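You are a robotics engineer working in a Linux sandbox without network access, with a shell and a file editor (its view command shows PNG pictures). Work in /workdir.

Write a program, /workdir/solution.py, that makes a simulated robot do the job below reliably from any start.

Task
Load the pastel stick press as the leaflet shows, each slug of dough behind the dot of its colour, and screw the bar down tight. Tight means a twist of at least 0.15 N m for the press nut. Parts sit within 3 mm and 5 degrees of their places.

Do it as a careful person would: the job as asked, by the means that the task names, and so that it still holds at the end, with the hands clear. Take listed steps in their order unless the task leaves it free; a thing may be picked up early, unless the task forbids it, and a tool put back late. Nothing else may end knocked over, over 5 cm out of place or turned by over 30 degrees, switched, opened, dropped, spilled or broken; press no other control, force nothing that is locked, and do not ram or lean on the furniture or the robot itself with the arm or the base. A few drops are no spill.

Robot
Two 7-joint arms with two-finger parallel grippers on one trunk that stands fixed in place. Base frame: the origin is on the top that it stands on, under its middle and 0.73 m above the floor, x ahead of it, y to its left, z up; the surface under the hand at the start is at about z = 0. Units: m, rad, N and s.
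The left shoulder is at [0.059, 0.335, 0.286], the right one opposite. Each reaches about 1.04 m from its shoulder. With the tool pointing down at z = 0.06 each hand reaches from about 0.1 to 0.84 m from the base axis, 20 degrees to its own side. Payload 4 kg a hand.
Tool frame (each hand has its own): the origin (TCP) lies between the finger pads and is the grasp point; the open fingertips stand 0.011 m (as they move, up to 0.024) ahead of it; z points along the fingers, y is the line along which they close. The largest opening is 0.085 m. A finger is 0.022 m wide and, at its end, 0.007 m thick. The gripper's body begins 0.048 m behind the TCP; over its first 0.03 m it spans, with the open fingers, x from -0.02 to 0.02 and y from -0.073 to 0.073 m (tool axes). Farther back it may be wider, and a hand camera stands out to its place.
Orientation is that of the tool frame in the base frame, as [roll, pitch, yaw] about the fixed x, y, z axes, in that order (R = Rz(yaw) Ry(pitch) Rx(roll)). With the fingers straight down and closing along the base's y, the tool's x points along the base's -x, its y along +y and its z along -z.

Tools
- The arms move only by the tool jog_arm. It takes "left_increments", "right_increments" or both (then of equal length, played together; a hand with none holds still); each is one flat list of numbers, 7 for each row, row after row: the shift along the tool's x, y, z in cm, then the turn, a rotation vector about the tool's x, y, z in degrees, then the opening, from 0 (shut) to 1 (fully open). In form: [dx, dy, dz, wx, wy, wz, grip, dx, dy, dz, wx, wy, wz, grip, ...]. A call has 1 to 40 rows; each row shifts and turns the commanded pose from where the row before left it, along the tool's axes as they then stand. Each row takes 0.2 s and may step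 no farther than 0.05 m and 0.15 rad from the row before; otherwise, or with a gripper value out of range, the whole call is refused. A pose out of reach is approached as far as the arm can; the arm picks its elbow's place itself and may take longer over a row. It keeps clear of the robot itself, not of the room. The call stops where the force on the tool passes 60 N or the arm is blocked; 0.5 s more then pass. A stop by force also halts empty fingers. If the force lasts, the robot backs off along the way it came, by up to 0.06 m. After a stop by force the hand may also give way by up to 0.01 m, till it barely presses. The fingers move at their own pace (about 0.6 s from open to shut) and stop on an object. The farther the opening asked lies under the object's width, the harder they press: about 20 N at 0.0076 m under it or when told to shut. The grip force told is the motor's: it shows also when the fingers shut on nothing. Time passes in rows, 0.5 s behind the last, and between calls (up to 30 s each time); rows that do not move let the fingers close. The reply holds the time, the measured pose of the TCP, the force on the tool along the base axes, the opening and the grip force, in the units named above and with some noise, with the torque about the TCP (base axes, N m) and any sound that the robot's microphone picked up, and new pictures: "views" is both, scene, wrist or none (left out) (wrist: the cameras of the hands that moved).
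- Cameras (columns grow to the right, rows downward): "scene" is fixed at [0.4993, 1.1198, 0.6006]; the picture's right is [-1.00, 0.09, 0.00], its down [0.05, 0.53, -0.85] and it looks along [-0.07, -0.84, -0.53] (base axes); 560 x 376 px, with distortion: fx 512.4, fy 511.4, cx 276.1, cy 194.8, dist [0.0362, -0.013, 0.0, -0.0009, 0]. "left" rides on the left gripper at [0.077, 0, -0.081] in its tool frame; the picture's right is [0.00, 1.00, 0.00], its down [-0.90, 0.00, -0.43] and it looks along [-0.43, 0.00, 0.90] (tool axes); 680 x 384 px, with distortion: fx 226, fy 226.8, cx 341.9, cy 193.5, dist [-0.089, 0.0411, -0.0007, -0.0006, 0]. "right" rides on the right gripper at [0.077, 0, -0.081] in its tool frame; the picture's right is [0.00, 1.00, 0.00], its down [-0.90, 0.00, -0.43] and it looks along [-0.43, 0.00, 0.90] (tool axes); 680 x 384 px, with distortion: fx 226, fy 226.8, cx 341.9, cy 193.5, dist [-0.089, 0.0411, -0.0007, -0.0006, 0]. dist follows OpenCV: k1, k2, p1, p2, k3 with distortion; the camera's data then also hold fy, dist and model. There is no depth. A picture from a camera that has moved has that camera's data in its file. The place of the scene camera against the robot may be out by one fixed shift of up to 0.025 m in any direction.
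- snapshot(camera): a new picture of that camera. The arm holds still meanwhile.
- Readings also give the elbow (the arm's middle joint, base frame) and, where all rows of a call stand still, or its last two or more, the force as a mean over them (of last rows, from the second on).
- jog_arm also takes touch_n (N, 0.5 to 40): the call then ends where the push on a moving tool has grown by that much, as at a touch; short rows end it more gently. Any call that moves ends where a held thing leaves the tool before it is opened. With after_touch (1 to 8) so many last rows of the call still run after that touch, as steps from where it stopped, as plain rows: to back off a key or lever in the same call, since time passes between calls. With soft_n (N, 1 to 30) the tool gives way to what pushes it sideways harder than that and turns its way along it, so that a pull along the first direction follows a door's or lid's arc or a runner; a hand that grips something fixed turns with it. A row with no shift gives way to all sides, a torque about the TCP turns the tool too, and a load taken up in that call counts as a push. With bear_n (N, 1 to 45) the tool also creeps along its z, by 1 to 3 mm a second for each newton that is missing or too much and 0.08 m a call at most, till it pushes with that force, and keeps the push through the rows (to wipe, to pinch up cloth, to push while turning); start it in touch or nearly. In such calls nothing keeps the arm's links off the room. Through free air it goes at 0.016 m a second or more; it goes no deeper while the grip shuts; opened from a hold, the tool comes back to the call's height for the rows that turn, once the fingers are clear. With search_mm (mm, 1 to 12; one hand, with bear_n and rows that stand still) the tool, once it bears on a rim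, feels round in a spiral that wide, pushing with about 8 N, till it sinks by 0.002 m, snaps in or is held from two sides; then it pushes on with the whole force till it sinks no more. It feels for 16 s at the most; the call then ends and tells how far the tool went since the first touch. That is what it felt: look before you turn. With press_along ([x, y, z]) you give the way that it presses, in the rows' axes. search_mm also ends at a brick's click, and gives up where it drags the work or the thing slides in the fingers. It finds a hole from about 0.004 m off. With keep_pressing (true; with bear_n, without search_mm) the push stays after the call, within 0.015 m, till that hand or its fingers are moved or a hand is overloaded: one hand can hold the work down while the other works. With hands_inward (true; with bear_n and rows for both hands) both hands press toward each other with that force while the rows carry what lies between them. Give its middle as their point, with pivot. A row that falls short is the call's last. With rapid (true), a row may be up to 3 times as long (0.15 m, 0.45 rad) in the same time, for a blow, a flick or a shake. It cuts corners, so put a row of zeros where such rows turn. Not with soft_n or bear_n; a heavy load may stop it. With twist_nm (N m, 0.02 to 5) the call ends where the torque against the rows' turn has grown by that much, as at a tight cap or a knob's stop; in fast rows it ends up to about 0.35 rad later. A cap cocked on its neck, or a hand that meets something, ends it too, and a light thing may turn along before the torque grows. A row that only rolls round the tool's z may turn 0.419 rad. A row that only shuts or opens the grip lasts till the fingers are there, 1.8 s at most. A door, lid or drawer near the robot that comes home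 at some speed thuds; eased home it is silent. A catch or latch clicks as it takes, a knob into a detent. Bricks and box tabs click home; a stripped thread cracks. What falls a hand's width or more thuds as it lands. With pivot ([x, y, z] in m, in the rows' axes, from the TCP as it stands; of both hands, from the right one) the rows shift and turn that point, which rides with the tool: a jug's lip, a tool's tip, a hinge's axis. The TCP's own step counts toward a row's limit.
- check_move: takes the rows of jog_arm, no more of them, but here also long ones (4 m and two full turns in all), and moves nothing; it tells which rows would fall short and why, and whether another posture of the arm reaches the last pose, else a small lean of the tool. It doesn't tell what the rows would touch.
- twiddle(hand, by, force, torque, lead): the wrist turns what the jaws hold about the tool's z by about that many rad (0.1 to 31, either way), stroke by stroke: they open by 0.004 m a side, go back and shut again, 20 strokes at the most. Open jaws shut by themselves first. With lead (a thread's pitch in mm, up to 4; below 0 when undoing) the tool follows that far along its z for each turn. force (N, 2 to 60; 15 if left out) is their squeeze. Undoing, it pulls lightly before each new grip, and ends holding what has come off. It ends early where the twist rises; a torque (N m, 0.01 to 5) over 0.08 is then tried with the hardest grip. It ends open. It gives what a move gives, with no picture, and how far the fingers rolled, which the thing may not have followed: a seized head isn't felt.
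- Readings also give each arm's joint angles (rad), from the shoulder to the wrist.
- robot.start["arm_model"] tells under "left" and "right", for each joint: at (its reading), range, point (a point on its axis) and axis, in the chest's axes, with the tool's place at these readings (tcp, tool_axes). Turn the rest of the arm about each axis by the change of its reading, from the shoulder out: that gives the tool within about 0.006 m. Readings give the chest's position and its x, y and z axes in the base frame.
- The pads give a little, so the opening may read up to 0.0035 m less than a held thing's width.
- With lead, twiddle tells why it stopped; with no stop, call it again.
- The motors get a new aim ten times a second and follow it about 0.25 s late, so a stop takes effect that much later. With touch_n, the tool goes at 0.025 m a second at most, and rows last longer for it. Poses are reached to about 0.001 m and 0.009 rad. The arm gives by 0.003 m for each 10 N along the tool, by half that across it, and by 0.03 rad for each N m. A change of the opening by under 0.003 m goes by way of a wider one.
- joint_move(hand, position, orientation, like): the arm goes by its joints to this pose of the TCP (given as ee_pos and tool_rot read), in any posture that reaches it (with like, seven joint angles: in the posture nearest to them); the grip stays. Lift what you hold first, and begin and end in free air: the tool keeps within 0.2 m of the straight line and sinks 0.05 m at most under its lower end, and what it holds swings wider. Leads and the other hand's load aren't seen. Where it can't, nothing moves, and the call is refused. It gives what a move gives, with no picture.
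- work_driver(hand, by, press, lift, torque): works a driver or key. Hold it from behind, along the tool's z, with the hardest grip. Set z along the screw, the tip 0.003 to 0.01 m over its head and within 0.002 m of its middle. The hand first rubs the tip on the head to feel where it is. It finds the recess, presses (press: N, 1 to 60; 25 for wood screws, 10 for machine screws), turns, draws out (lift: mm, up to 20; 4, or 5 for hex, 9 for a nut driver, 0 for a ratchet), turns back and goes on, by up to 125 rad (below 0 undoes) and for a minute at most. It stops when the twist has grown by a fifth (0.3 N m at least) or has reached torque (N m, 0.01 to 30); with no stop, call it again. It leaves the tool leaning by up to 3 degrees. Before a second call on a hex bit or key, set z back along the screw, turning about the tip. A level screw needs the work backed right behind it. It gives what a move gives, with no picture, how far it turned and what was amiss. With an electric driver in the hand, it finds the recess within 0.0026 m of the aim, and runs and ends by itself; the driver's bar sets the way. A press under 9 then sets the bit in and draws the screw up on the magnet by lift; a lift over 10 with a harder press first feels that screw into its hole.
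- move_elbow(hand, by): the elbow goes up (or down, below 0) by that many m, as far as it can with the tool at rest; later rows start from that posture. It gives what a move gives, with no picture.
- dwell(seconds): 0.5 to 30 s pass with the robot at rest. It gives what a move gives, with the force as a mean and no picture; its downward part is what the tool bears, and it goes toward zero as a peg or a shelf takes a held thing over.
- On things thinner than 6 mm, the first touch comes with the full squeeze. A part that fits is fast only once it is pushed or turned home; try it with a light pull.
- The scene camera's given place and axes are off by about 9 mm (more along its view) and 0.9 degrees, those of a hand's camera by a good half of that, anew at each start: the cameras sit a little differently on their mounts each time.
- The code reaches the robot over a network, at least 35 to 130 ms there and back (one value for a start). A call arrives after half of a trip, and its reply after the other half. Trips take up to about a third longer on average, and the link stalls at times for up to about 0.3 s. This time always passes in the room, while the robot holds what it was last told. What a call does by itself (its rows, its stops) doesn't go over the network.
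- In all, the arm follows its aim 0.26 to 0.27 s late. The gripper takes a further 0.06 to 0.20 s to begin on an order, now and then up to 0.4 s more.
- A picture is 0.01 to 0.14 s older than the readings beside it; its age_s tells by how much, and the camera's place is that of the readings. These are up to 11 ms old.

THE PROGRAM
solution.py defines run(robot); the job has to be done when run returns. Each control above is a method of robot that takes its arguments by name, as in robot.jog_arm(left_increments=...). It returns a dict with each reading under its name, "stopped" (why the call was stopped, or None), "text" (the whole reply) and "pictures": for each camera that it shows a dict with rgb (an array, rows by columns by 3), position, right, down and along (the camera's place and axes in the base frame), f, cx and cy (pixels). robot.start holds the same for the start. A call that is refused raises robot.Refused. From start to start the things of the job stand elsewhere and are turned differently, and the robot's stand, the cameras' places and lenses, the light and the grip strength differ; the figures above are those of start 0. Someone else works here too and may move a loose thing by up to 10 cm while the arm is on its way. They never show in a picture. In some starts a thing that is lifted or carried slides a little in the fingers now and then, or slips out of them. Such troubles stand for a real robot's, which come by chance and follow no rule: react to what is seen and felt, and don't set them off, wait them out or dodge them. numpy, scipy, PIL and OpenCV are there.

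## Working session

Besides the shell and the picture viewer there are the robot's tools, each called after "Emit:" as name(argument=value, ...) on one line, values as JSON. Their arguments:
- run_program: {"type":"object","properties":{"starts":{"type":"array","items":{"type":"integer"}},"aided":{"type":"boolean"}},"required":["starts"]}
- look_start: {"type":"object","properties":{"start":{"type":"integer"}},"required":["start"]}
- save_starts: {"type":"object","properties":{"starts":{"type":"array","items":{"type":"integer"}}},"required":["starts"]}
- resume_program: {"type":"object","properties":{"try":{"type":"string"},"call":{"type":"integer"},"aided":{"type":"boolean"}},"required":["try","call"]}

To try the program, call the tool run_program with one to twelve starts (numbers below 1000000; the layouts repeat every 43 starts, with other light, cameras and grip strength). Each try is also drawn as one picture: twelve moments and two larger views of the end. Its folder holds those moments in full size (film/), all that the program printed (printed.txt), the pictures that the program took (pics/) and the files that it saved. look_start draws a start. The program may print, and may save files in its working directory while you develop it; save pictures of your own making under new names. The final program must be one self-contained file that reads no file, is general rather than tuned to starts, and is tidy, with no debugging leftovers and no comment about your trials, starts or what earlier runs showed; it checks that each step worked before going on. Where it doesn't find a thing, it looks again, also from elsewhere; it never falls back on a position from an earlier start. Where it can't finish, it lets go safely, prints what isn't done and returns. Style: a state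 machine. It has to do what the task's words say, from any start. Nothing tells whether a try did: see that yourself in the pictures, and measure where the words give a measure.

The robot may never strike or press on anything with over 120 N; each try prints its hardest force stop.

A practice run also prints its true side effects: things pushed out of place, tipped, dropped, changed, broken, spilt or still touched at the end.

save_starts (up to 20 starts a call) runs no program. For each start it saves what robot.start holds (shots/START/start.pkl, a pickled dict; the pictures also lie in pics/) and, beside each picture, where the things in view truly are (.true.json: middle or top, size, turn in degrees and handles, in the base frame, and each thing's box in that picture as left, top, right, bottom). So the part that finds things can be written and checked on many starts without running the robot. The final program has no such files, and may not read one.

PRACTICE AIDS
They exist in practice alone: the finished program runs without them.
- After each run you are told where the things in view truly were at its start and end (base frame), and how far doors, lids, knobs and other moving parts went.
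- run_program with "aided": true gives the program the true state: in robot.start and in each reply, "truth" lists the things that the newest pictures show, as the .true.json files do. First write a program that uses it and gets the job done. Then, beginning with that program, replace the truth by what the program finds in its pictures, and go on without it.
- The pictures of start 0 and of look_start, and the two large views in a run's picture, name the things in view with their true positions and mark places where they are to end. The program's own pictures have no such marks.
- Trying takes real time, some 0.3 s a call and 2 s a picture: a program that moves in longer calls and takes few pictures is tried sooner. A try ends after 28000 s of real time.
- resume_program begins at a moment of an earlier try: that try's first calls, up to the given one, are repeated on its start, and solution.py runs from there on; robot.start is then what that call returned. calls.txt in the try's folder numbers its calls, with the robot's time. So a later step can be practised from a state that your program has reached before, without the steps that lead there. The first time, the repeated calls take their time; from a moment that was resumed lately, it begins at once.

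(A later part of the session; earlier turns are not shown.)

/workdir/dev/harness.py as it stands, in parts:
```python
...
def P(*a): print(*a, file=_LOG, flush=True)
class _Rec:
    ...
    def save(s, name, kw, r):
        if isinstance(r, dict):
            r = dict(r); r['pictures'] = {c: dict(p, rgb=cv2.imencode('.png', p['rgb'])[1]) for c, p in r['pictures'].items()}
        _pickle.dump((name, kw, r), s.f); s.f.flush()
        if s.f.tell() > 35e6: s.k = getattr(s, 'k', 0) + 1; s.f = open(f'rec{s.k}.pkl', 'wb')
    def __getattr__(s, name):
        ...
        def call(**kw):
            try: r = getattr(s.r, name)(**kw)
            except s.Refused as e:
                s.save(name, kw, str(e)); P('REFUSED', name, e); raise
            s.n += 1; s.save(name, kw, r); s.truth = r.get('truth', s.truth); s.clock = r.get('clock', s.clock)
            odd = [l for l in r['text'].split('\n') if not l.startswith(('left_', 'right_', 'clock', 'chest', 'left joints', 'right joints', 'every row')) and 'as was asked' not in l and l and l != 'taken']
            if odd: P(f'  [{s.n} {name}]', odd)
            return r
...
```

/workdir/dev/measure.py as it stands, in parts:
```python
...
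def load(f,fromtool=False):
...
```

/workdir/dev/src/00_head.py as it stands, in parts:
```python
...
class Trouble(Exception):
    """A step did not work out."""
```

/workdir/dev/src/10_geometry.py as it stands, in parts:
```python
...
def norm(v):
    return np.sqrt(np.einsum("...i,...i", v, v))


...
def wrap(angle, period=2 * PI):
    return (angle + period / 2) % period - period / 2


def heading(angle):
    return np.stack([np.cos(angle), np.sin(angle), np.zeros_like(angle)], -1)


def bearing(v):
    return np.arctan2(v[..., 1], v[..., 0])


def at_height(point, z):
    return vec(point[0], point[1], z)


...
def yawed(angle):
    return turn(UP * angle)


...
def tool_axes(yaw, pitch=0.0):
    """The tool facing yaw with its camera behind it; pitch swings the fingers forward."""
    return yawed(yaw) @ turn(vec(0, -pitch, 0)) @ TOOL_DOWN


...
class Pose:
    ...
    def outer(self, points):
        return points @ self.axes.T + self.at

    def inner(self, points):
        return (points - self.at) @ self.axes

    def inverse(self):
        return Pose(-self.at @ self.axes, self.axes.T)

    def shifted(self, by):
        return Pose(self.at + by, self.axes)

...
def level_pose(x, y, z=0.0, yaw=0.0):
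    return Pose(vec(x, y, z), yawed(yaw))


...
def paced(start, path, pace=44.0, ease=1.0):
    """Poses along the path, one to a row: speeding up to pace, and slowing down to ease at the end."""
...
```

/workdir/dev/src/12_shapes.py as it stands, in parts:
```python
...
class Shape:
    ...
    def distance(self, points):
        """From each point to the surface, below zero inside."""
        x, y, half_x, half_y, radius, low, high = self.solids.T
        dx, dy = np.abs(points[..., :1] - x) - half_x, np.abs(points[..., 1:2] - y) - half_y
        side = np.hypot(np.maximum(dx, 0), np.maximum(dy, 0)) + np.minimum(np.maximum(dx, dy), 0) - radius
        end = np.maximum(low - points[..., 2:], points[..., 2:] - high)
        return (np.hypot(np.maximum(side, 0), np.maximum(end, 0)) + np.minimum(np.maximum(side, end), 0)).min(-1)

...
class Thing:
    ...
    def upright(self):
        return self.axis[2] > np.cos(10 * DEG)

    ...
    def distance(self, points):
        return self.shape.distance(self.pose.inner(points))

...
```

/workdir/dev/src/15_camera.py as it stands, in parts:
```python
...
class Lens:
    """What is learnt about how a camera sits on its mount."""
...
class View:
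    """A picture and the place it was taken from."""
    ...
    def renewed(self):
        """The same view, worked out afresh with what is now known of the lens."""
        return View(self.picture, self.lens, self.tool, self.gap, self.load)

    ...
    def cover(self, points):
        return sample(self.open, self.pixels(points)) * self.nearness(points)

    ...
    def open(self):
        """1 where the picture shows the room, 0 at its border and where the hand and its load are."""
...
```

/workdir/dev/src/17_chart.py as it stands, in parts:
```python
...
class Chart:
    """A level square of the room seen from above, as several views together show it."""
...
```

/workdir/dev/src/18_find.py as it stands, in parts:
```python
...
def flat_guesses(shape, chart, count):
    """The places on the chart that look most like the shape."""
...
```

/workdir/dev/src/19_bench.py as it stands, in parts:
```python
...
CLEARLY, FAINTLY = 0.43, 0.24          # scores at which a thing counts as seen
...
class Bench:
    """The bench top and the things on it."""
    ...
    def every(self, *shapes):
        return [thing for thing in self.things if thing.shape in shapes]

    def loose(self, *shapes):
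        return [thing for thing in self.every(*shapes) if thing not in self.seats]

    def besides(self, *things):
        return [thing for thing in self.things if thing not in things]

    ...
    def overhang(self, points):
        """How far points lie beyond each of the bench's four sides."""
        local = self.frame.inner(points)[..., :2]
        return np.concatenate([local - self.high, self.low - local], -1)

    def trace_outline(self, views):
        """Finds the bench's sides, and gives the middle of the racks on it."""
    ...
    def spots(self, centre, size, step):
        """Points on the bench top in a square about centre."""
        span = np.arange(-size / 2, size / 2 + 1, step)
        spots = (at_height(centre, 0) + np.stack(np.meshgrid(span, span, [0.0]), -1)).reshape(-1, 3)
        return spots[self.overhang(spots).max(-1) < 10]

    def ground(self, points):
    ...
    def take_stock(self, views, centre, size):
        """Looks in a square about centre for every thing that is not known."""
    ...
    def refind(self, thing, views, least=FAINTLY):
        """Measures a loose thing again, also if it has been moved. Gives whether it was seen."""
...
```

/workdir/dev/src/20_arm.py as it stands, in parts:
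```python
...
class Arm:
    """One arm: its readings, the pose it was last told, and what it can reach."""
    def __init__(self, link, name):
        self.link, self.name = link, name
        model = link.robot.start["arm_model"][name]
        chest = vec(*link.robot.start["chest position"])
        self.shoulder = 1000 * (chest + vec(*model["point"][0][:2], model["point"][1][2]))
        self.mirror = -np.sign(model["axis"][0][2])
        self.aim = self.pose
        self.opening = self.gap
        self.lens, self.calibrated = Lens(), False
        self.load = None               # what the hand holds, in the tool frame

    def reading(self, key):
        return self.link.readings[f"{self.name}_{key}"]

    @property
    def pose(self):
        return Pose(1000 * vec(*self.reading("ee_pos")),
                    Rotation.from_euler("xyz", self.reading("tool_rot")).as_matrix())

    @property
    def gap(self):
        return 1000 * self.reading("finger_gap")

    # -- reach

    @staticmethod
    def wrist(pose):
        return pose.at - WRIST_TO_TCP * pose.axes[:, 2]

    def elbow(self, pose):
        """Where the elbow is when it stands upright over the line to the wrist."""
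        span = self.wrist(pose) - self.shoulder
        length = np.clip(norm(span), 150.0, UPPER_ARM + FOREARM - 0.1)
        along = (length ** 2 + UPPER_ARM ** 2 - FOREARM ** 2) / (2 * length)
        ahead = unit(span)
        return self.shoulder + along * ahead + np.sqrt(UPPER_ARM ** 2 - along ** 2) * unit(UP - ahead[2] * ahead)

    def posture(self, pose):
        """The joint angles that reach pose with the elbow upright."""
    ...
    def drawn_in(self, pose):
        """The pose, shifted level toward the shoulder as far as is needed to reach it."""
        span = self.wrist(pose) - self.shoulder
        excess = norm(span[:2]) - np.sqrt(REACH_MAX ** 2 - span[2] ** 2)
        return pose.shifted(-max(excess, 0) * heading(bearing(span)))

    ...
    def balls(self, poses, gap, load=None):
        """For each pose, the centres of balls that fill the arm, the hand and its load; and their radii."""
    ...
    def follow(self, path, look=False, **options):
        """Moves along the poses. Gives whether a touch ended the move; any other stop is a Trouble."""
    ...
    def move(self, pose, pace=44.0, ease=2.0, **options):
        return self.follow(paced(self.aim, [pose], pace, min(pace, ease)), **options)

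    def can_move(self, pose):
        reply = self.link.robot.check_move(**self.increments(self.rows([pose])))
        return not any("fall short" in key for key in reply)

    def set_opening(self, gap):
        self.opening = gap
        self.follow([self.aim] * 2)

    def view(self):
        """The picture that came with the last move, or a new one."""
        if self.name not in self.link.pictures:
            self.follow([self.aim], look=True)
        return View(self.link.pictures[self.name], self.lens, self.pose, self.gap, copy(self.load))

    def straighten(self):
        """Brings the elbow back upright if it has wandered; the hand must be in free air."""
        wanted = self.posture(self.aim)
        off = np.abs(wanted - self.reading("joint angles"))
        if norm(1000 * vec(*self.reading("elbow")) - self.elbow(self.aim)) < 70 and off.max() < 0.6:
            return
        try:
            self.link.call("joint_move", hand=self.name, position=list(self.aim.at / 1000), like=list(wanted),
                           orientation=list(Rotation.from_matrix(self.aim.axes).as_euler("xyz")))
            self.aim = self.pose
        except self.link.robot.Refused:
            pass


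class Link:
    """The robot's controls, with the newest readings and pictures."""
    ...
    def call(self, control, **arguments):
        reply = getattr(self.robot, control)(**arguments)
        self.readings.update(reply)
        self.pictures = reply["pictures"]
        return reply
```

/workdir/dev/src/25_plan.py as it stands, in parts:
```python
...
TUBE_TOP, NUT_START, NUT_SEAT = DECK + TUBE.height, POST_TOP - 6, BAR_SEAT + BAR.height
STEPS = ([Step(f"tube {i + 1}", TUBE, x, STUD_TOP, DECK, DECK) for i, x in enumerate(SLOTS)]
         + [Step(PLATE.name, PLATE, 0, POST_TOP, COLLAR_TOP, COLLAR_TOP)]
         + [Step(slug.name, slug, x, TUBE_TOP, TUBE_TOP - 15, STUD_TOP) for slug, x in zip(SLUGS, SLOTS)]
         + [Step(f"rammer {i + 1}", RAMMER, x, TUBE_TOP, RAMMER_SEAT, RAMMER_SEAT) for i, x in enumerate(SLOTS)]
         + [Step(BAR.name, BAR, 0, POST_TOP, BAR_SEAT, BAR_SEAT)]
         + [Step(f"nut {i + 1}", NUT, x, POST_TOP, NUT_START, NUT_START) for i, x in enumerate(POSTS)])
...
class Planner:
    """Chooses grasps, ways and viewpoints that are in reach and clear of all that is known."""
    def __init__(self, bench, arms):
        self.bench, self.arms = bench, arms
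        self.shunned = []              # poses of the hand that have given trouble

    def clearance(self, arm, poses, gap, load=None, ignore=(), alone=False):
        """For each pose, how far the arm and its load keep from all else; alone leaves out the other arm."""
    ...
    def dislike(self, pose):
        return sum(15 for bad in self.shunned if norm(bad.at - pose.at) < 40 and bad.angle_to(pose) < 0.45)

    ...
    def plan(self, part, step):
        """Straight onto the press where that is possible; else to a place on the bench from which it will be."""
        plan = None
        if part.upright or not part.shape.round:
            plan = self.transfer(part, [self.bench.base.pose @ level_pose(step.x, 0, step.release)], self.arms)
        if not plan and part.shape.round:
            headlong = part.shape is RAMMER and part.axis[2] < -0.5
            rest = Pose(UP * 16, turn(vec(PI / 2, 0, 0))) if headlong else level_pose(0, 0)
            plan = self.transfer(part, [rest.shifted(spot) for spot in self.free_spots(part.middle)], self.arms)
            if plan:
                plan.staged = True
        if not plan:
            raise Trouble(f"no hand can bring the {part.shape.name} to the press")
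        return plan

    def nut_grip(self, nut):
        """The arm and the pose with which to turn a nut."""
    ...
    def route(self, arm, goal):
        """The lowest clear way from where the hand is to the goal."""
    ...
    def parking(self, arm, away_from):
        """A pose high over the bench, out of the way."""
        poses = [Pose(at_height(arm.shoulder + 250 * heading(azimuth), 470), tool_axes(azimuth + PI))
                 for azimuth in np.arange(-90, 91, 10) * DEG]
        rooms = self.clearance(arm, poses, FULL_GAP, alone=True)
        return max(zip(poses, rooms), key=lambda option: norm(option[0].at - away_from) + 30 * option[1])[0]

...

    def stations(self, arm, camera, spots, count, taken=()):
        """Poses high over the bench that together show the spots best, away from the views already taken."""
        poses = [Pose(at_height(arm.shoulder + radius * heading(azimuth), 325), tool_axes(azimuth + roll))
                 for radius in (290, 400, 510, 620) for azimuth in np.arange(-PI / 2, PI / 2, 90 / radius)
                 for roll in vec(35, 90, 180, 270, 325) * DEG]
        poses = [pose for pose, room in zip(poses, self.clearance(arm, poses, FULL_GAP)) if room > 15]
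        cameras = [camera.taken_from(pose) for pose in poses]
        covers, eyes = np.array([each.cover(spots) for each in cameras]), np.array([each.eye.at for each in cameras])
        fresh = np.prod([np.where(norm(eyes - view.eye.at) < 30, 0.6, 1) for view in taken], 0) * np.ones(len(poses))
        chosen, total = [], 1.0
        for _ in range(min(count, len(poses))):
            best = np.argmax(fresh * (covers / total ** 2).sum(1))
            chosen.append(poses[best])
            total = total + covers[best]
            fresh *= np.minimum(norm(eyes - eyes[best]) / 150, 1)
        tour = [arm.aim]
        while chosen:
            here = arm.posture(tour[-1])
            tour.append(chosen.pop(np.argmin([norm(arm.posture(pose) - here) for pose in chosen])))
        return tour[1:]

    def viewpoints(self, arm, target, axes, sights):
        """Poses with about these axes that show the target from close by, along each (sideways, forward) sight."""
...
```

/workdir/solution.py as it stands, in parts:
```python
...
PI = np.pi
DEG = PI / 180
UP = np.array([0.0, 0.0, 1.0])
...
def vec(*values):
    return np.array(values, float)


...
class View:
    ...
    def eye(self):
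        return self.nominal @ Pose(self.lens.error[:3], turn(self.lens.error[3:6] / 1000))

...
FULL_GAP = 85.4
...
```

View /workdir/tmp/a.png

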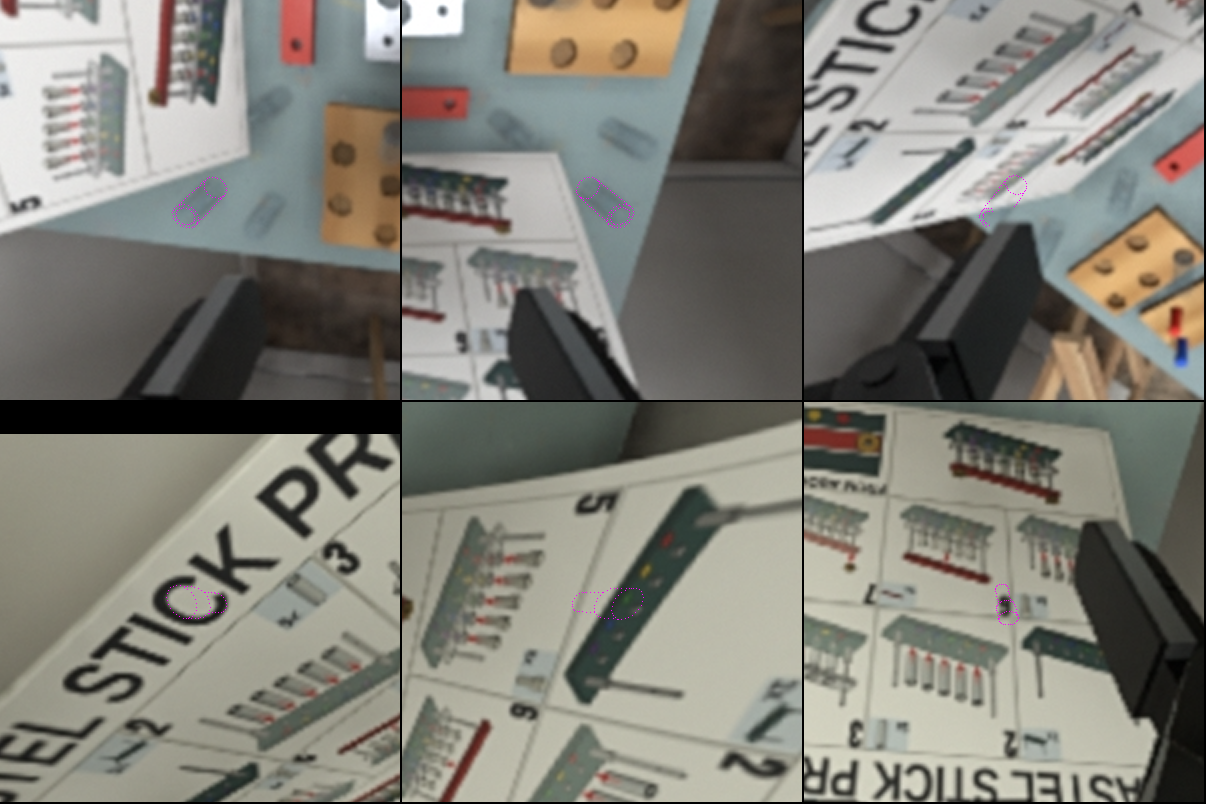

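```bash
cd /workdir && python3 - <<'E'
p='/workdir/dev/src/19_bench.py';s=open(p).read()
s=s.replace('''        return spots[self.overhang(spots).max(-1) < 10]
''','''        for leaflet in self.every(LEAFLET):
            along, _, before = leaflet.pose.inner(spots).T
            spots = spots[(before > 0) | (np.abs(along) > LEAFLET.length / 2)]
        return spots[self.overhang(spots).max(-1) < 10]
''').replace('"""Points on the bench top in a square about centre."""','"""Points on the bench top in a square about centre, but for those behind the leaflet."""')
s=s.replace('''    @property
    def base(self):
        return self.every(BASE)[0]
''','''    @property
    def base(self):
        for base in self.every(BASE):
            return base
        raise Trouble("the press base is not in view")
''')
open(p,'w').write(s)
p='/workdir/dev/src/25_plan.py';s=open(p).read()
s=s.replace('''            if plan:
                plan.staged = True
        if not plan:
            raise Trouble(f"no hand can bring the {part.shape.name} to the press")
''','''            if plan:
                plan.staged, plan.cost = True, plan.cost + 30
''')
open(p,'w').write(s)
E
cat > dev/src/30_job.py <<'E'
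# ---------------------------------------------------------------- the job

SIDE_SIGHTS = [(-36, 8), (36, 8)]
ALL_SIGHTS = [(-36, 8), (0, 33), (36, 8)]
SQUEEZE = 9.0                          # how far under a part's width the fingers are told to shut
TIGHT, TORQUE = 0.15, 0.27             # N m: what counts as tight, and what the nuts are given
MOST_FAILURES = 7                      # of any one step


class State(Enum):
    PREPARE = auto()
    SURVEY = auto()
    CHOOSE = auto()
    LOCATE = auto()
    PICK = auto()
    SET_DOWN = auto()
    INSERT = auto()
    VERIFY = auto()
    SCREW = auto()
    INSPECT = auto()
    RECOVER = auto()
    RETIRE = auto()
    DONE = auto()


class Job:
    """The state machine. Each state is the method of its name, which gives the next state."""

    def __init__(self, robot):
        self.link = Link(robot)
        self.arms = [Arm(self.link, name) for name in ("left", "right")]      # the working arm comes first
        self.arm = None                # the arm in use
        self.bench = Bench()
        self.planner = Planner(self.bench, self.arms)
        self.centre = None             # of the work
        self.loaded = {}               # step: part
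        self.turns = []                # nuts yet to be turned, with their torques
        self.step = self.part = self.plan = None
        self.failures = Counter()
        self.inspected = False

    def run(self):
        state = State.PREPARE
        while state is not State.DONE:
            try:
                state = getattr(self, state.name.lower())()
            except (Trouble, self.link.robot.Refused) as trouble:
                print(f"{state.name.lower()}: {trouble}")
                self.failures[self.step] += 1
                state = State.RECOVER if self.failures[self.step] <= MOST_FAILURES else State.RETIRE

    # -- moving and looking

    def travel(self, goal, look=False):
        arm = self.arm
        try:
            arm.follow(paced(arm.aim, self.planner.route(arm, goal), ease=2.0) + [goal] * look, look=look)
        except Trouble:
            self.planner.shunned.append(goal)
            raise
        self.check_hold()

    def check_hold(self):
        if self.arm.load and abs(self.arm.gap - self.plan.width) > 4.5:
            raise Trouble(f"the {self.arm.load.shape.name} is not in the fingers")

    def rise(self, height):
        aim = self.arm.aim
        if aim.at[2] < height:
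            self.arm.move(self.arm.drawn_in(Pose(at_height(aim.at, height), aim.axes)), ease=10.0)

    def park(self):
        self.rise(330)
        self.travel(self.planner.parking(self.arm, self.centre))
        self.arm.straighten()

    def use(self, arm):
        """Changes to this arm, with the other one parked and this one's camera calibrated."""
        if arm is not self.arm:
            self.park()
            self.arm = arm
        if not arm.calibrated:
            marks = [copy(thing) for thing in self.bench.every(BASE, PLATE, BAR, LEAFLET, *RACKS)]
            views = self.overview(np.vstack([mark.balls[::40, :3] for mark in marks]), 7)
            for reach in (8, 6, 4, 3):
                fit(marks, views, self.bench.loose(TUBE, RAMMER, *SLUGS), LEVEL_PLAY / 100, lens=arm.lens, reach=reach)
            arm.calibrated = True
        if arm.askew:
            self.rise(260)
            arm.straighten()

    def look_from(self, poses):
        views = []
        for pose in poses:
            self.travel(pose, look=True)
            views.append(self.arm.view())
        return views

    def overview(self, spots, count):
        arm = self.arm
        arm.opening = FULL_GAP
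        self.rise(330)
        views = []
        for station in self.planner.stations(arm, arm.first_view, spots, count):
            views += self.look_from([station])
            arm.straighten()
        return views

    def close_views(self, target, axes, sights):
        poses = self.planner.viewpoints(self.arm, target, axes, sights)
        if not poses:
            raise Trouble("there is no place to look from")
        if norm(poses[0].at - self.arm.aim.at) > norm(poses[-1].at - self.arm.aim.at):
            poses.reverse()
        return self.look_from(poses)

    def measure_press(self, x, axes):
        """Looks at the press about x from two sides, and measures its base again."""
        base = self.bench.base
        views = self.close_views(base.pose.outer(vec(x, 0, 45)), axes, SIDE_SIGHTS)
        if not self.bench.refind(base, views, 0.3):
            raise Trouble("the press is not where it was")
        return views

    # -- states

    def prepare(self):
        """Finds the bench in the first pictures, picks the arm nearer to the work and parks the other."""
        scene = View(self.link.robot.start["pictures"]["scene"], Lens())
        self.centre = self.bench.trace_outline([scene] + [arm.first_view for arm in self.arms])
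        self.arms.sort(key=lambda arm: norm(arm.shoulder - self.centre))
        for self.arm in self.arms:
            self.rise(330)
        self.park()
        self.arm = self.arms[0]
        return State.SURVEY

    def survey(self):
        """Looks over the whole work, each time from new places, for all things not known."""
        arm, bench = self.arms[0], self.bench
        if arm.calibrated:
            self.use(arm)
        spots = bench.spots(self.centre, 1100, 40)
        views = self.overview(spots[norm(spots - self.centre) < 480 + 40 * self.failures[self.step]], 12)
        if not arm.calibrated:
            bench.calibrate(arm.lens, views, self.centre)
            views = [view.renewed() for view in views]
            arm.calibrated = True
            bench.trace_outline(views)
        bench.things = bench.every(BASE, LEAFLET) + list(bench.seats)
        bench.take_stock(views, self.centre, 1200)
        return State.CHOOSE

    def choose(self):
        """Takes the leaflet's next step, and the part for it that is surest and easiest to fetch."""
        self.step = next((step for step in STEPS if step not in self.loaded), None)
        if not self.step:
            return State.SCREW if self.turns else State.INSPECT
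        parts = self.bench.loose(self.step.shape)
        plans = [(part, plan) for part in parts if (plan := self.planner.plan(part, self.step))]
        if not plans:
            self.bench.things = self.bench.besides(*parts)
            self.bench.phantoms += [part.middle for part in parts]
            raise Trouble(f"no {self.step.shape.name} is in {'reach' if parts else 'view'}")
        self.part, self.plan = min(plans, key=lambda pair: pair[1].cost + 40 * (pair[0].score < CLEARLY))
        return State.LOCATE

    def locate(self):
        """Measures the part and its neighbours from close by, and plans the grasp anew."""
        bench, part = self.bench, self.part
        self.use(self.plan.arm)
        self.arm.opening = 60.0
        expected = part.middle
        views = self.close_views(expected, self.plan.grasp.axes, ALL_SIGHTS)
        if not bench.refind(part, views):
            bench.phantoms.append(expected)
            raise Trouble(f"the {part.shape.name} is not where it was seen")
        for thing in bench.besides(part, bench.base, *bench.every(LEAFLET), *bench.seats):
            if thing.distance(part.middle) < 90 and sum(view.cover(thing.middle) > 0.8 for view in views) > 1:
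                bench.refind(thing, views)
        self.plan = self.planner.plan(part, self.step)
        if not self.plan or self.plan.arm is not self.arm or norm(part.middle - expected) > 35:
            raise Trouble(f"the {part.shape.name} needs another approach")
        return State.PICK

    def pick(self):
        """Makes sure that the part is still there, grips it and lifts it."""
        arm, plan, part = self.arm, self.plan, self.part
        arm.opening = plan.opening
        self.travel(plan.grasp.shifted(UP * 45), look=True)
        if self.bench.has_moved(part, arm.view()):
            raise Trouble(f"the {part.shape.name} has been moved")
        self.planner.shunned.append(plan.grasp)
        if not arm.can_move(plan.grasp):
            raise Trouble(f"the {part.shape.name} is out of reach")
        if arm.move(plan.grasp, pace=5.0, touch_n=5) and arm.pose.at[2] > plan.grasp.at[2] + 2.5:
            raise Trouble(f"the fingers met something on the way to the {part.shape.name}")
        arm.set_opening(plan.width - SQUEEZE)
        held = arm.pose.inverse() @ plan.grasp @ plan.load.pose
        arm.load = Thing(part.shape, Pose(held.at * (1, 0, 1), plan.load.pose.axes))
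        self.bench.things.remove(part)
        self.check_hold()
        arm.move(arm.aim.shifted(UP * 14), pace=5.0, ease=5.0)
        self.check_hold()
        self.planner.shunned.pop()
        return State.SET_DOWN if plan.staged else State.INSERT

    def holding_at(self, pose):
        """The pose of the hand that has its load in this pose."""
        return pose @ self.arm.load.pose.inverse()

    def let_go(self):
        arm = self.arm
        self.part.pose = arm.pose @ arm.load.pose
        arm.load = None
        self.bench.things.append(self.part)
        arm.set_opening(self.plan.width + 10)
        arm.move(arm.aim.shifted(UP * 32), pace=8.0, ease=8.0)

    def set_down(self):
        """Stands the part on a clear place of the bench, to grip it afresh from there."""
        down = self.holding_at(self.plan.goal)
        self.travel(down.shifted(UP * 15))
        self.arm.move(down.shifted(-UP * 5), pace=2.0, touch_n=3)
        self.let_go()
        return State.CHOOSE

    def align(self, pose):
        """Corrects what the arm's readings show it to be off by."""
        arm = self.arm
        for _ in range(3):
            held = arm.pose @ arm.load.pose
            miss = (pose.at - held.at) * (1, 1, 0)
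            twist = 0.0 if arm.load.shape.round else wrap(bearing(pose.axes[:, 0]) - bearing(held.axes[:, 0]))
            if norm(miss) + POST_X * abs(twist) < 0.5:
                return
            arm.follow([Pose(arm.aim.at + 0.7 * miss, yawed(0.7 * twist) @ arm.aim.axes)])

    def insert(self):
        """Lowers the part onto its place by feel, and tries a little to the side wherever it is caught."""
        arm, step, bench = self.arm, self.step, self.bench
        seat = bench.base.pose.inverse() @ self.plan.goal
        self.measure_press(step.x, self.holding_at(self.plan.goal).axes)
        goal = bench.base.pose @ seat
        over = goal.shifted(UP * (step.mouth + 5 - step.release))
        self.travel(self.holding_at(over).shifted(UP * 12))
        for offset in FEELING:
            aim = over.shifted(arm.aim.axes @ offset * (1, 1, 0))
            arm.move(self.holding_at(aim), pace=3.0, ease=1.0)
            self.align(aim)
            arm.move(arm.aim.shifted(UP * (step.release - over.at[2] - 2)), pace=3.0, touch_n=4)
            self.check_hold()
            foot = (arm.pose @ arm.load.pose).at[2]
            if foot < step.release + 2.5:
                self.let_go()
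                return State.VERIFY
            arm.move(arm.aim.shifted(UP * max(over.at[2] - foot, 3)), pace=5.0, ease=5.0)
        raise Trouble(f"the {step.shape.name} does not go onto its place")

    def verify(self):
        """Looks whether the part sits in its place."""
        step, part, bench = self.step, self.part, self.bench
        self.loaded[step] = part
        bench.seats[part] = level_pose(step.x, 0, step.seat)
        part.pose = bench.base.pose @ bench.seats[part]
        self.arm.opening = 60.0
        self.check_seats([step], self.measure_press(step.x, self.arm.aim.axes))
        if step is STEPS[-1]:
            first, second = bench.every(NUT)[::-1]
            self.turns = [(first, 0.06), (second, TORQUE), (first, TORQUE), (second, TORQUE)]
        return State.CHOOSE

    def check_seats(self, steps, views):
        for step in steps:
            if not self.bench.sits(self.loaded[step], views):
                part = self.loaded.pop(step)
                del self.bench.seats[part]
                self.bench.things.remove(part)
                raise Trouble(f"{step.name} is not in its place")

    def screw(self):
        """Turns the next nut down until its twist rises to the torque."""
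        nut, torque = self.turns[0]
        arm, grip = self.planner.nut_grip(nut)
        self.use(arm)
        arm.opening = NUT.width + 16
        self.measure_press(self.bench.seats[nut].at[0], grip.axes)
        grip = self.planner.nut_grip(nut)[1]
        self.travel(grip.shifted(UP * 25))
        arm.move(grip, pace=5.0, touch_n=5)
        for _ in range(6):
            reply = self.link.call("twiddle", hand=arm.name, by=20, force=15, torque=torque, lead=THREAD)
            arm.aim, arm.opening = arm.pose, NUT.width + 16
            height = max(NUT_SEAT, nut.pose.at[2] - THREAD * abs(reply.get("fingers rolled", 0)) / (2 * PI))
            self.bench.seats[nut] = self.bench.seats[nut].shifted(UP * (height - nut.pose.at[2]))
            nut.pose = self.bench.base.pose @ self.bench.seats[nut]
            arm.move(arm.aim.shifted(UP * 22), pace=8.0)
            if "rose" in (reply["stopped"] or ""):
                self.turns.pop(0)
                return State.CHOOSE
            grip = self.planner.nut_grip(nut)[1]
            self.travel(grip.shifted(UP * 22))
            arm.move(grip, pace=5.0, touch_n=5)
        raise Trouble("a nut does not come tight")

    def inspect(self):
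        """Looks over the loaded press once more."""
        self.use(self.arms[0])
        self.arm.opening = 60.0
        axes = tool_axes(bearing(self.bench.base.middle - self.arm.shoulder) + PI)
        self.check_seats(STEPS, self.measure_press(0, axes))
        self.inspected = True
        return State.RETIRE

    def recover(self):
        """Gets the hand clear, and finds again whatever has gone astray."""
        arm, bench = self.arm, self.bench
        if not arm or not self.arms[0].calibrated:
            return State.PREPARE
        lost = arm.load and abs(arm.gap - self.plan.width) > 4.5
        if lost:
            arm.load = None
            arm.set_opening(max(self.plan.opening, arm.gap + 6))
        self.rise(200 if not arm.load else 230)
        if arm.load:
            return State.SET_DOWN if self.plan.staged else State.INSERT
        if lost or not bench.every(BASE) or self.step and not bench.loose(self.step.shape):
            return State.SURVEY
        return State.CHOOSE

    def retire(self):
        """Puts down what is held, takes the hand clear and tells what is not done."""
        try:
            if self.arm:
                self.rise(330)
        except (Trouble, self.link.robot.Refused) as trouble:
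            print(f"retire: {trouble}")
        undone = [step.name for step in STEPS if step not in self.loaded]
        undone += ["tightening the nuts"] * bool(undone or self.turns)
        print("Not done: " + ", ".join(undone) if undone else "The press is loaded and both nuts are tight.")
        return State.DONE


def run(robot):
    Job(robot).run()
E
python3 - <<'E'
p='/workdir/dev/src/30_job.py';s=open(p).read()
s=s.replace("MOST_FAILURES = 7","""THREAD = 1.25                          # the posts' pitch
FEELING = [vec(0, 0, 0), *1.3 * heading(vec(0, 2, 1, 3) * PI / 2), *2.4 * heading(vec(0, 4, 1, 5, 3, 7, 2, 6) * PI / 4)]
MOST_FAILURES = 7""")
open(p,'w').write(s)
p='/workdir/dev/src/25_plan.py';s=open(p).read()
s=s.replace("spots, count, taken=()):","spots, count):").replace("away from the views already taken.","away from those used before.")
s=s.replace("np.prod([np.where(norm(eyes - view.eye.at) < 30, 0.6, 1) for view in taken], 0)","np.prod([np.where(norm(eyes - eye) < 40, 0.7, 1) for eye in self.used_eyes], 0)")
s=s.replace("            chosen.append(poses[best])\n","            chosen.append(poses[best])\n            self.used_eyes.append(eyes[best])\n").replace("have given trouble\n","have given trouble\n        self.used_eyes = []\n").replace("FULL_GAP)) if room > 15]","FULL_GAP))\n                 if room > 15 and not self.dislike(pose)]")
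open(p,'w').write(s)
p='/workdir/dev/src/20_arm.py';s=open(p).read()
a=s.index("    def straighten");b=s.index("        try:\n            self.link.call(\"joint_move\"")
s=s[:a]+'''    @property
    def askew(self):
        """Whether the elbow has wandered from upright."""
        return (norm(1000 * vec(*self.reading("elbow")) - self.elbow(self.aim)) > 90
                or np.abs(self.posture(self.aim) - self.reading("joint angles"))[4:].max() > 0.3)

    def straighten(self):
        """Brings the elbow back upright if it has wandered; the hand must be in free air."""
        if not self.askew:
            return
'''+s[b:].replace("list(wanted)","list(self.posture(self.aim))")
s=s.replace("        self.load = None ","        self.first_view = View(link.pictures[name], self.lens, self.pose, self.gap)\n        self.load = None ")
open(p,'w').write(s)
p='/workdir/dev/src/19_bench.py';s=open(p).read()
s=s.rstrip()+'''

    def calibrate(self, lens, views, centre):
        """Learns how a camera sits on its hand from the base, which must show in one place in all its views."""
        for base in flat_guesses(BASE, Chart(views, at_height(centre, DECK), 1100, 3), 4):
            lens.error = np.zeros(9)
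            if [fit([base], views, lens=lens, reach=reach) for reach in (10, 8, 6, 4)][-1] > 0.6:
                self.things.append(base)
                return
        lens.error = np.zeros(9)
        raise Trouble("the press base is not in view")

    def has_moved(self, part, view):
        return False

    def sits(self, part, views):
        return True


'''
open(p,'w').write(s)
E
python3 - <<'E'
import sys;sys.path.insert(0,'/workdir/dev')
import subprocess
print(subprocess.run("grep -i -E 'rolled|twist' /workdir/runs/011_start0/printed.txt | cut -c1-900 | tail -5",shell=True,capture_output=True,text=True).stdout)
E
```

```text
(no output)
```

```bash
cd /workdir && ls runs/011_start0; cat runs/011_start0/log.txt 2>/dev/null | grep -i -E 'rolled|twist|torque' | cut -c1-500 | tail -8; tail -5 runs/011_start0/printed.txt
```

```text
calls.txt
film
film.png
log.pkl
log.txt
pics
printed.txt
solution.py
# 59.49286651611328 ['clock: 511.1', 'right_ee_pos: [0.3414, 0.2942, 0.1497]', 'right_tool_rot: [-3.136, 0.004, -1.853]', 'right_force: [-0.6, 0.6, 0.5]', 'right_mean force: [0.22, 0.15, -0.1]', 'right_ft_torque: [-0.05, 0.01, -0.03]', 'right_finger_gap: 0.0441', 'right_finger_force: 0.1', 'right_joint angles: [1.25, 1.082, 0.4, 0.592, -0.349, 1.503, -2.883]', 'right_elbow: [0.1833, 0.0219, 0.4806]', 'fingers rolled: 15.184', 'strokes: 6'] None
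# 71.86845064163208 ['clock: 583.3', 'right_ee_pos: [0.3412, 0.294, 0.1464]', 'right_tool_rot: [-3.122, -0.009, -1.682]', 'right_force: [0.5, 0.3, 0.4]', 'right_mean force: [0.14, -0.15, -0.08]', 'right_ft_torque: [0.01, 0.03, -0.03]', 'right_finger_gap: 0.0441', 'right_finger_force: 0.0', 'right_joint angles: [1.239, 1.087, 0.335, 0.579, -0.274, 1.501, -2.742]', 'right_elbow: [0.1842, 0.0211, 0.48]', 'fingers rolled: 15.533', 'strokes: 6'] None
# 55.99752473831177 ['clock: 636.2', 'right_ee_pos: [0.3417, 0.294, 0.1446]', 'right_tool_rot: [3.129, -0.024, 0.077]', 'right_force: [0.7, -0.3, 0.1]', 'right_mean force: [-0.11, -0.11, 0.02]', 'right_ft_torque: [-0.03, -0.01, 0.03]', 'right_finger_gap: 0.0434', 'right_finger_force: 0.1', 'right_joint angles: [1.171, 1.08, 0.054, 0.583, -0.021, 1.477, -1.068]', 'right_elbow: [0.2067, 0.0095, 0.4836]', 'fingers rolled: 7.592', 'strokes: 5', 'stopped: the twist at the wrist rose to the torque ask
```

```bash
cd /workdir && cat > dev/hooks.py <<'E'
import sys as _sys
np.set_printoptions(suppress=True,linewidth=200,precision=1)
cv2.setNumThreads(1)
_G={}
def _true(thing,mid=None):
    mid=thing.middle if mid is None else mid;k=thing.shape.name.split()[-1]
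    T=[t for t in _G['rec'].truth or [] if k in t['name']]
    if not T: return ''
    t=min(T,key=lambda t:norm(1000*vec(*t['centre'])-mid));return f"err{mid-1000*vec(*t['centre'])}"+(f" tilt{t['tilt']}" if t['tilt'] else '')
def _after(cls,name,f):
    g=getattr(cls,name)
    def h(s,*a,**k):
        r=g(s,*a,**k);f(s,r,*a,**k);return r
    setattr(cls,name,h)
def _state(name):
    g=getattr(Job,name)
    def h(s):
        R=_G['rec'];P(f'[{R.n} {R.clock:.0f}s r{_time.time()-R.t0:.0f}] {name.upper()}',s.step.name if s.step and name!='choose' else '')
        try: r=g(s)
        except (Trouble,R.Refused) as e: P(f'!!! [{R.n}] {name} {s.step and s.step.name}:',e);raise
        if name=='survey':
            for t in s.bench.loose(BASE,LEAFLET,PLATE,BAR,*RACKS,*SLUGS,NUT,RAMMER,TUBE): P('    ',t.shape.name,t.middle,round(t.score,2),'' if t.upright else t.axis,_true(t))
            P('    lens',s.arm.lens.error,s.bench.low,s.bench.high)
        if name=='locate' and s.plan: p=s.plan;P('   plan',p.arm.name,p.grasp.at,'pitch',round(np.arcsin(p.grasp.axes[2,0])/DEG),'open',p.opening,'cost',round(p.cost),'STAGED'*p.staged)
        if name=='pick' and s.arm.load: a=s.arm;P('   held gap',round(a.gap,1),a.load.pose.at,_true(a.load,a.pose.outer(a.load.middle)))
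        return r
    setattr(Job,name,h)
for _s in State:
    if _s is not State.DONE: _state(_s.name.lower())
_after(Bench,'refind',lambda s,r,t,v,*a:P('   refind',t.shape.name,r,t.middle,round(t.score,2),_true(t)))
_after(Job,'align',lambda s,r,p:P('   aligned',_G['rec'].n,(s.arm.pose@s.arm.load.pose).at-p.at,'aim',s.arm.aim.at-s.arm.pose.at,_true(s.arm.load,s.arm.pose.outer(s.arm.load.middle))))
_after(Arm,'move',lambda s,r,p,**k:'touch_n' in k and P('   touch',r,s.pose.at-p.at,'foot',s.load and round((s.pose@s.load.pose).at[2],1),'F',s.reading('force')))
def run(robot):
    _G['rec']=R=_Rec(robot)
    try: _G['job']=Job(R);_G['job'].run()
    except Exception: P(_tb.format_exc());print(_tb.format_exc()[-600:])
    P('END',R.n,R.clock,round(_time.time()-R.t0))
E
cat > dev/build.py <<'E'
import sys,glob
# build.py final | dev [extra.py]
s=''.join(open(f).read().rstrip()+'\n\n\n' for f in sorted(glob.glob('/workdir/dev/src/*.py'))).rstrip()+'\n'
if sys.argv[1]=='dev':
    s+=open('/workdir/dev/harness.py').read()+open('/workdir/dev/hooks.py').read()
    for f in sys.argv[2:]: s+=open(f).read()
compile(s,'s','exec');open('/workdir/solution.py','w').write(s);print(len(s.split('\n')),'lines')
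E
python3 - <<'E'
p='/workdir/dev/harness.py';s=open(p).read()
s=s.replace("r['pictures'].items()","r.get('pictures', {}).items()").replace("'every row')","'every row', 'truth')")
open(p,'w').write(s)
E
echo "STEPS=STEPS[:7];MOST_FAILURES=2" > tmp/short.py; python3 dev/build.py dev tmp/short.py
```

```text
1702 lines
```

Emit:
run_program(starts=[0,3], aided=true)

```text
start 0: the program ran to its end; ended at 10 s after 4 calls; force stops 1, the hardest at 60 N; side effects: none; picture: runs/018_start0/film.png
truly, at the start (base frame, m): press base middle [0.422, 0.372, 0.067], turned -136.0 degrees; mould tube middle [0.685, 0.513, 0.034], turned -135.0 degrees; pastel dough slug middle [0.619, 0.556, 0.024], turned -136.0 degrees; rammer middle [0.338, 0.074, 0.022], turned -54.0 degrees; mould tube middle [0.404, 0.488, 0.03], turned 78.0 degrees; pastel dough slug middle [0.531, 0.535, 0.024], turned -136.0 degrees; rammer middle [0.275, 0.24, 0.022], turned 114.0 degrees; mould tube middle [0.409, 0.621, 0.03], turned -60.0 degrees; pastel dough slug middle [0.568, 0.571, 0.024], turned -136.0 degrees; rammer middle [0.219, 0.26, 0.022], turned -26.0 degrees; mould tube middle [0.697, 0.375, 0.03], turned -26.0 degrees; pastel dough slug middle [0.606, 0.607, 0.024], turned -136.0 degrees; rammer middle [0.232, 0.086, 0.022], turned 25.0 degrees; mould tube middle [0.767, 0.438, 0.03], turned 122.0 degrees; pastel dough slug middle [0.582, 0.52, 0.024], turned -136.0 degrees; rammer middle [0.343, 0.446, 0.022], turned -26.0 degrees
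truly, at the end (base frame, m): press base middle [0.422, 0.372, 0.067], turned -136.0 degrees; mould tube middle [0.685, 0.513, 0.034], turned -135.0 degrees; pastel dough slug middle [0.619, 0.556, 0.024], turned -136.0 degrees; rammer middle [0.338, 0.074, 0.022], turned -54.0 degrees; mould tube middle [0.404, 0.488, 0.03], turned 78.0 degrees; pastel dough slug middle [0.531, 0.535, 0.024], turned -136.0 degrees; rammer middle [0.275, 0.24, 0.022], turned 114.0 degrees; mould tube middle [0.409, 0.621, 0.03], turned -60.0 degrees; pastel dough slug middle [0.568, 0.571, 0.024], turned -136.0 degrees; rammer middle [0.219, 0.26, 0.022], turned -26.0 degrees; mould tube middle [0.697, 0.375, 0.03], turned -26.0 degrees; pastel dough slug middle [0.606, 0.607, 0.024], turned -136.0 degrees; rammer middle [0.232, 0.086, 0.022], turned 25.0 degrees; mould tube middle [0.767, 0.438, 0.03], turned 122.0 degrees; pastel dough slug middle [0.582, 0.52, 0.024], turned -136.0 degrees; rammer middle [0.343, 0.446, 0.022], turned -26.0 degrees
prepare: the right arm stopped: stopped in row 22 (right hand): the arm was blocked; the commanded pose is now the measured one
prepare: the right arm stopped: stopped in row 6 (right hand): the arm was blocked (hand on something outside); the commanded pose is now the measured one
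prepare: the right arm stopped: stopped in row 5 (right hand): the force on the tool passed its limit at 60 N (the readings are from after the stop); the commanded pose is now the measured one
Not done: tube 1, tube 2, tube 3, tube 4, tube 5, guide plate, red slug, tightening the nuts

start 3: the program ran to its end; ended at 559 s after 233 calls; force stops 0; side effects: none; picture: runs/018_start3/film.png
truly, at the start (base frame, m): press base middle [0.564, -0.452, 0.067], turned 141.0 degrees; mould tube middle [0.835, -0.455, 0.03], turned -15.0 degrees; pastel dough slug middle [0.721, -0.665, 0.024], turned 140.0 degrees; rammer middle [0.662, -0.336, 0.022], turned 154.0 degrees; mould tube middle [0.768, -0.391, 0.03], turned 72.0 degrees; pastel dough slug middle [0.691, -0.579, 0.024], turned 140.0 degrees; rammer middle [0.55, -0.303, 0.022], turned -17.0 degrees; mould tube middle [0.753, -0.446, 0.03], turned 88.0 degrees; pastel dough slug middle [0.731, -0.613, 0.024], turned 140.0 degrees; rammer middle [0.318, -0.188, 0.022], turned -20.0 degrees; mould tube middle [0.502, -0.847, 0.03], turned 60.0 degrees; pastel dough slug middle [0.77, -0.647, 0.024], turned 140.0 degrees; rammer middle [0.672, -0.24, 0.022], turned -51.0 degrees; mould tube middle [0.576, -0.733, 0.03], turned 174.0 degrees; pastel dough slug middle [0.681, -0.631, 0.024], turned 140.0 degrees; rammer middle [0.163, -0.386, 0.022], turned -133.0 degrees
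truly, at the end (base frame, m): press base middle [0.564, -0.452, 0.067], turned 141.0 degrees; mould tube middle [0.505, -0.404, 0.046], turned 162.0 degrees; pastel dough slug middle [0.721, -0.665, 0.024], turned 140.0 degrees; rammer middle [0.662, -0.336, 0.022], turned 154.0 degrees; mould tube middle [0.564, -0.453, 0.046], turned 75.0 degrees; pastel dough slug middle [0.691, -0.579, 0.024], turned 140.0 degrees; rammer middle [0.55, -0.303, 0.022], turned -17.0 degrees; mould tube middle [0.534, -0.429, 0.046], turned 93.0 degrees; pastel dough slug middle [0.731, -0.613, 0.024], turned 140.0 degrees; rammer middle [0.318, -0.188, 0.022], turned -20.0 degrees; mould tube middle [0.594, -0.476, 0.046], turned 65.0 degrees; pastel dough slug middle [0.77, -0.647, 0.024], turned 140.0 degrees; rammer middle [0.672, -0.24, 0.022], turned -51.0 degrees; mould tube middle [0.623, -0.5, 0.046], turned 45.0 degrees; pastel dough slug middle [0.681, -0.631, 0.024], turned 140.0 degrees; rammer middle [0.163, -0.386, 0.022], turned -133.0 degrees
insert: the right arm stopped: stopped in row 1 (right hand): the held thing left the tool; the commanded pose is now the measured one
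choose: no guide plate is in view
choose: no guide plate is in view
Not done: guide plate, red slug, tightening the nuts
```

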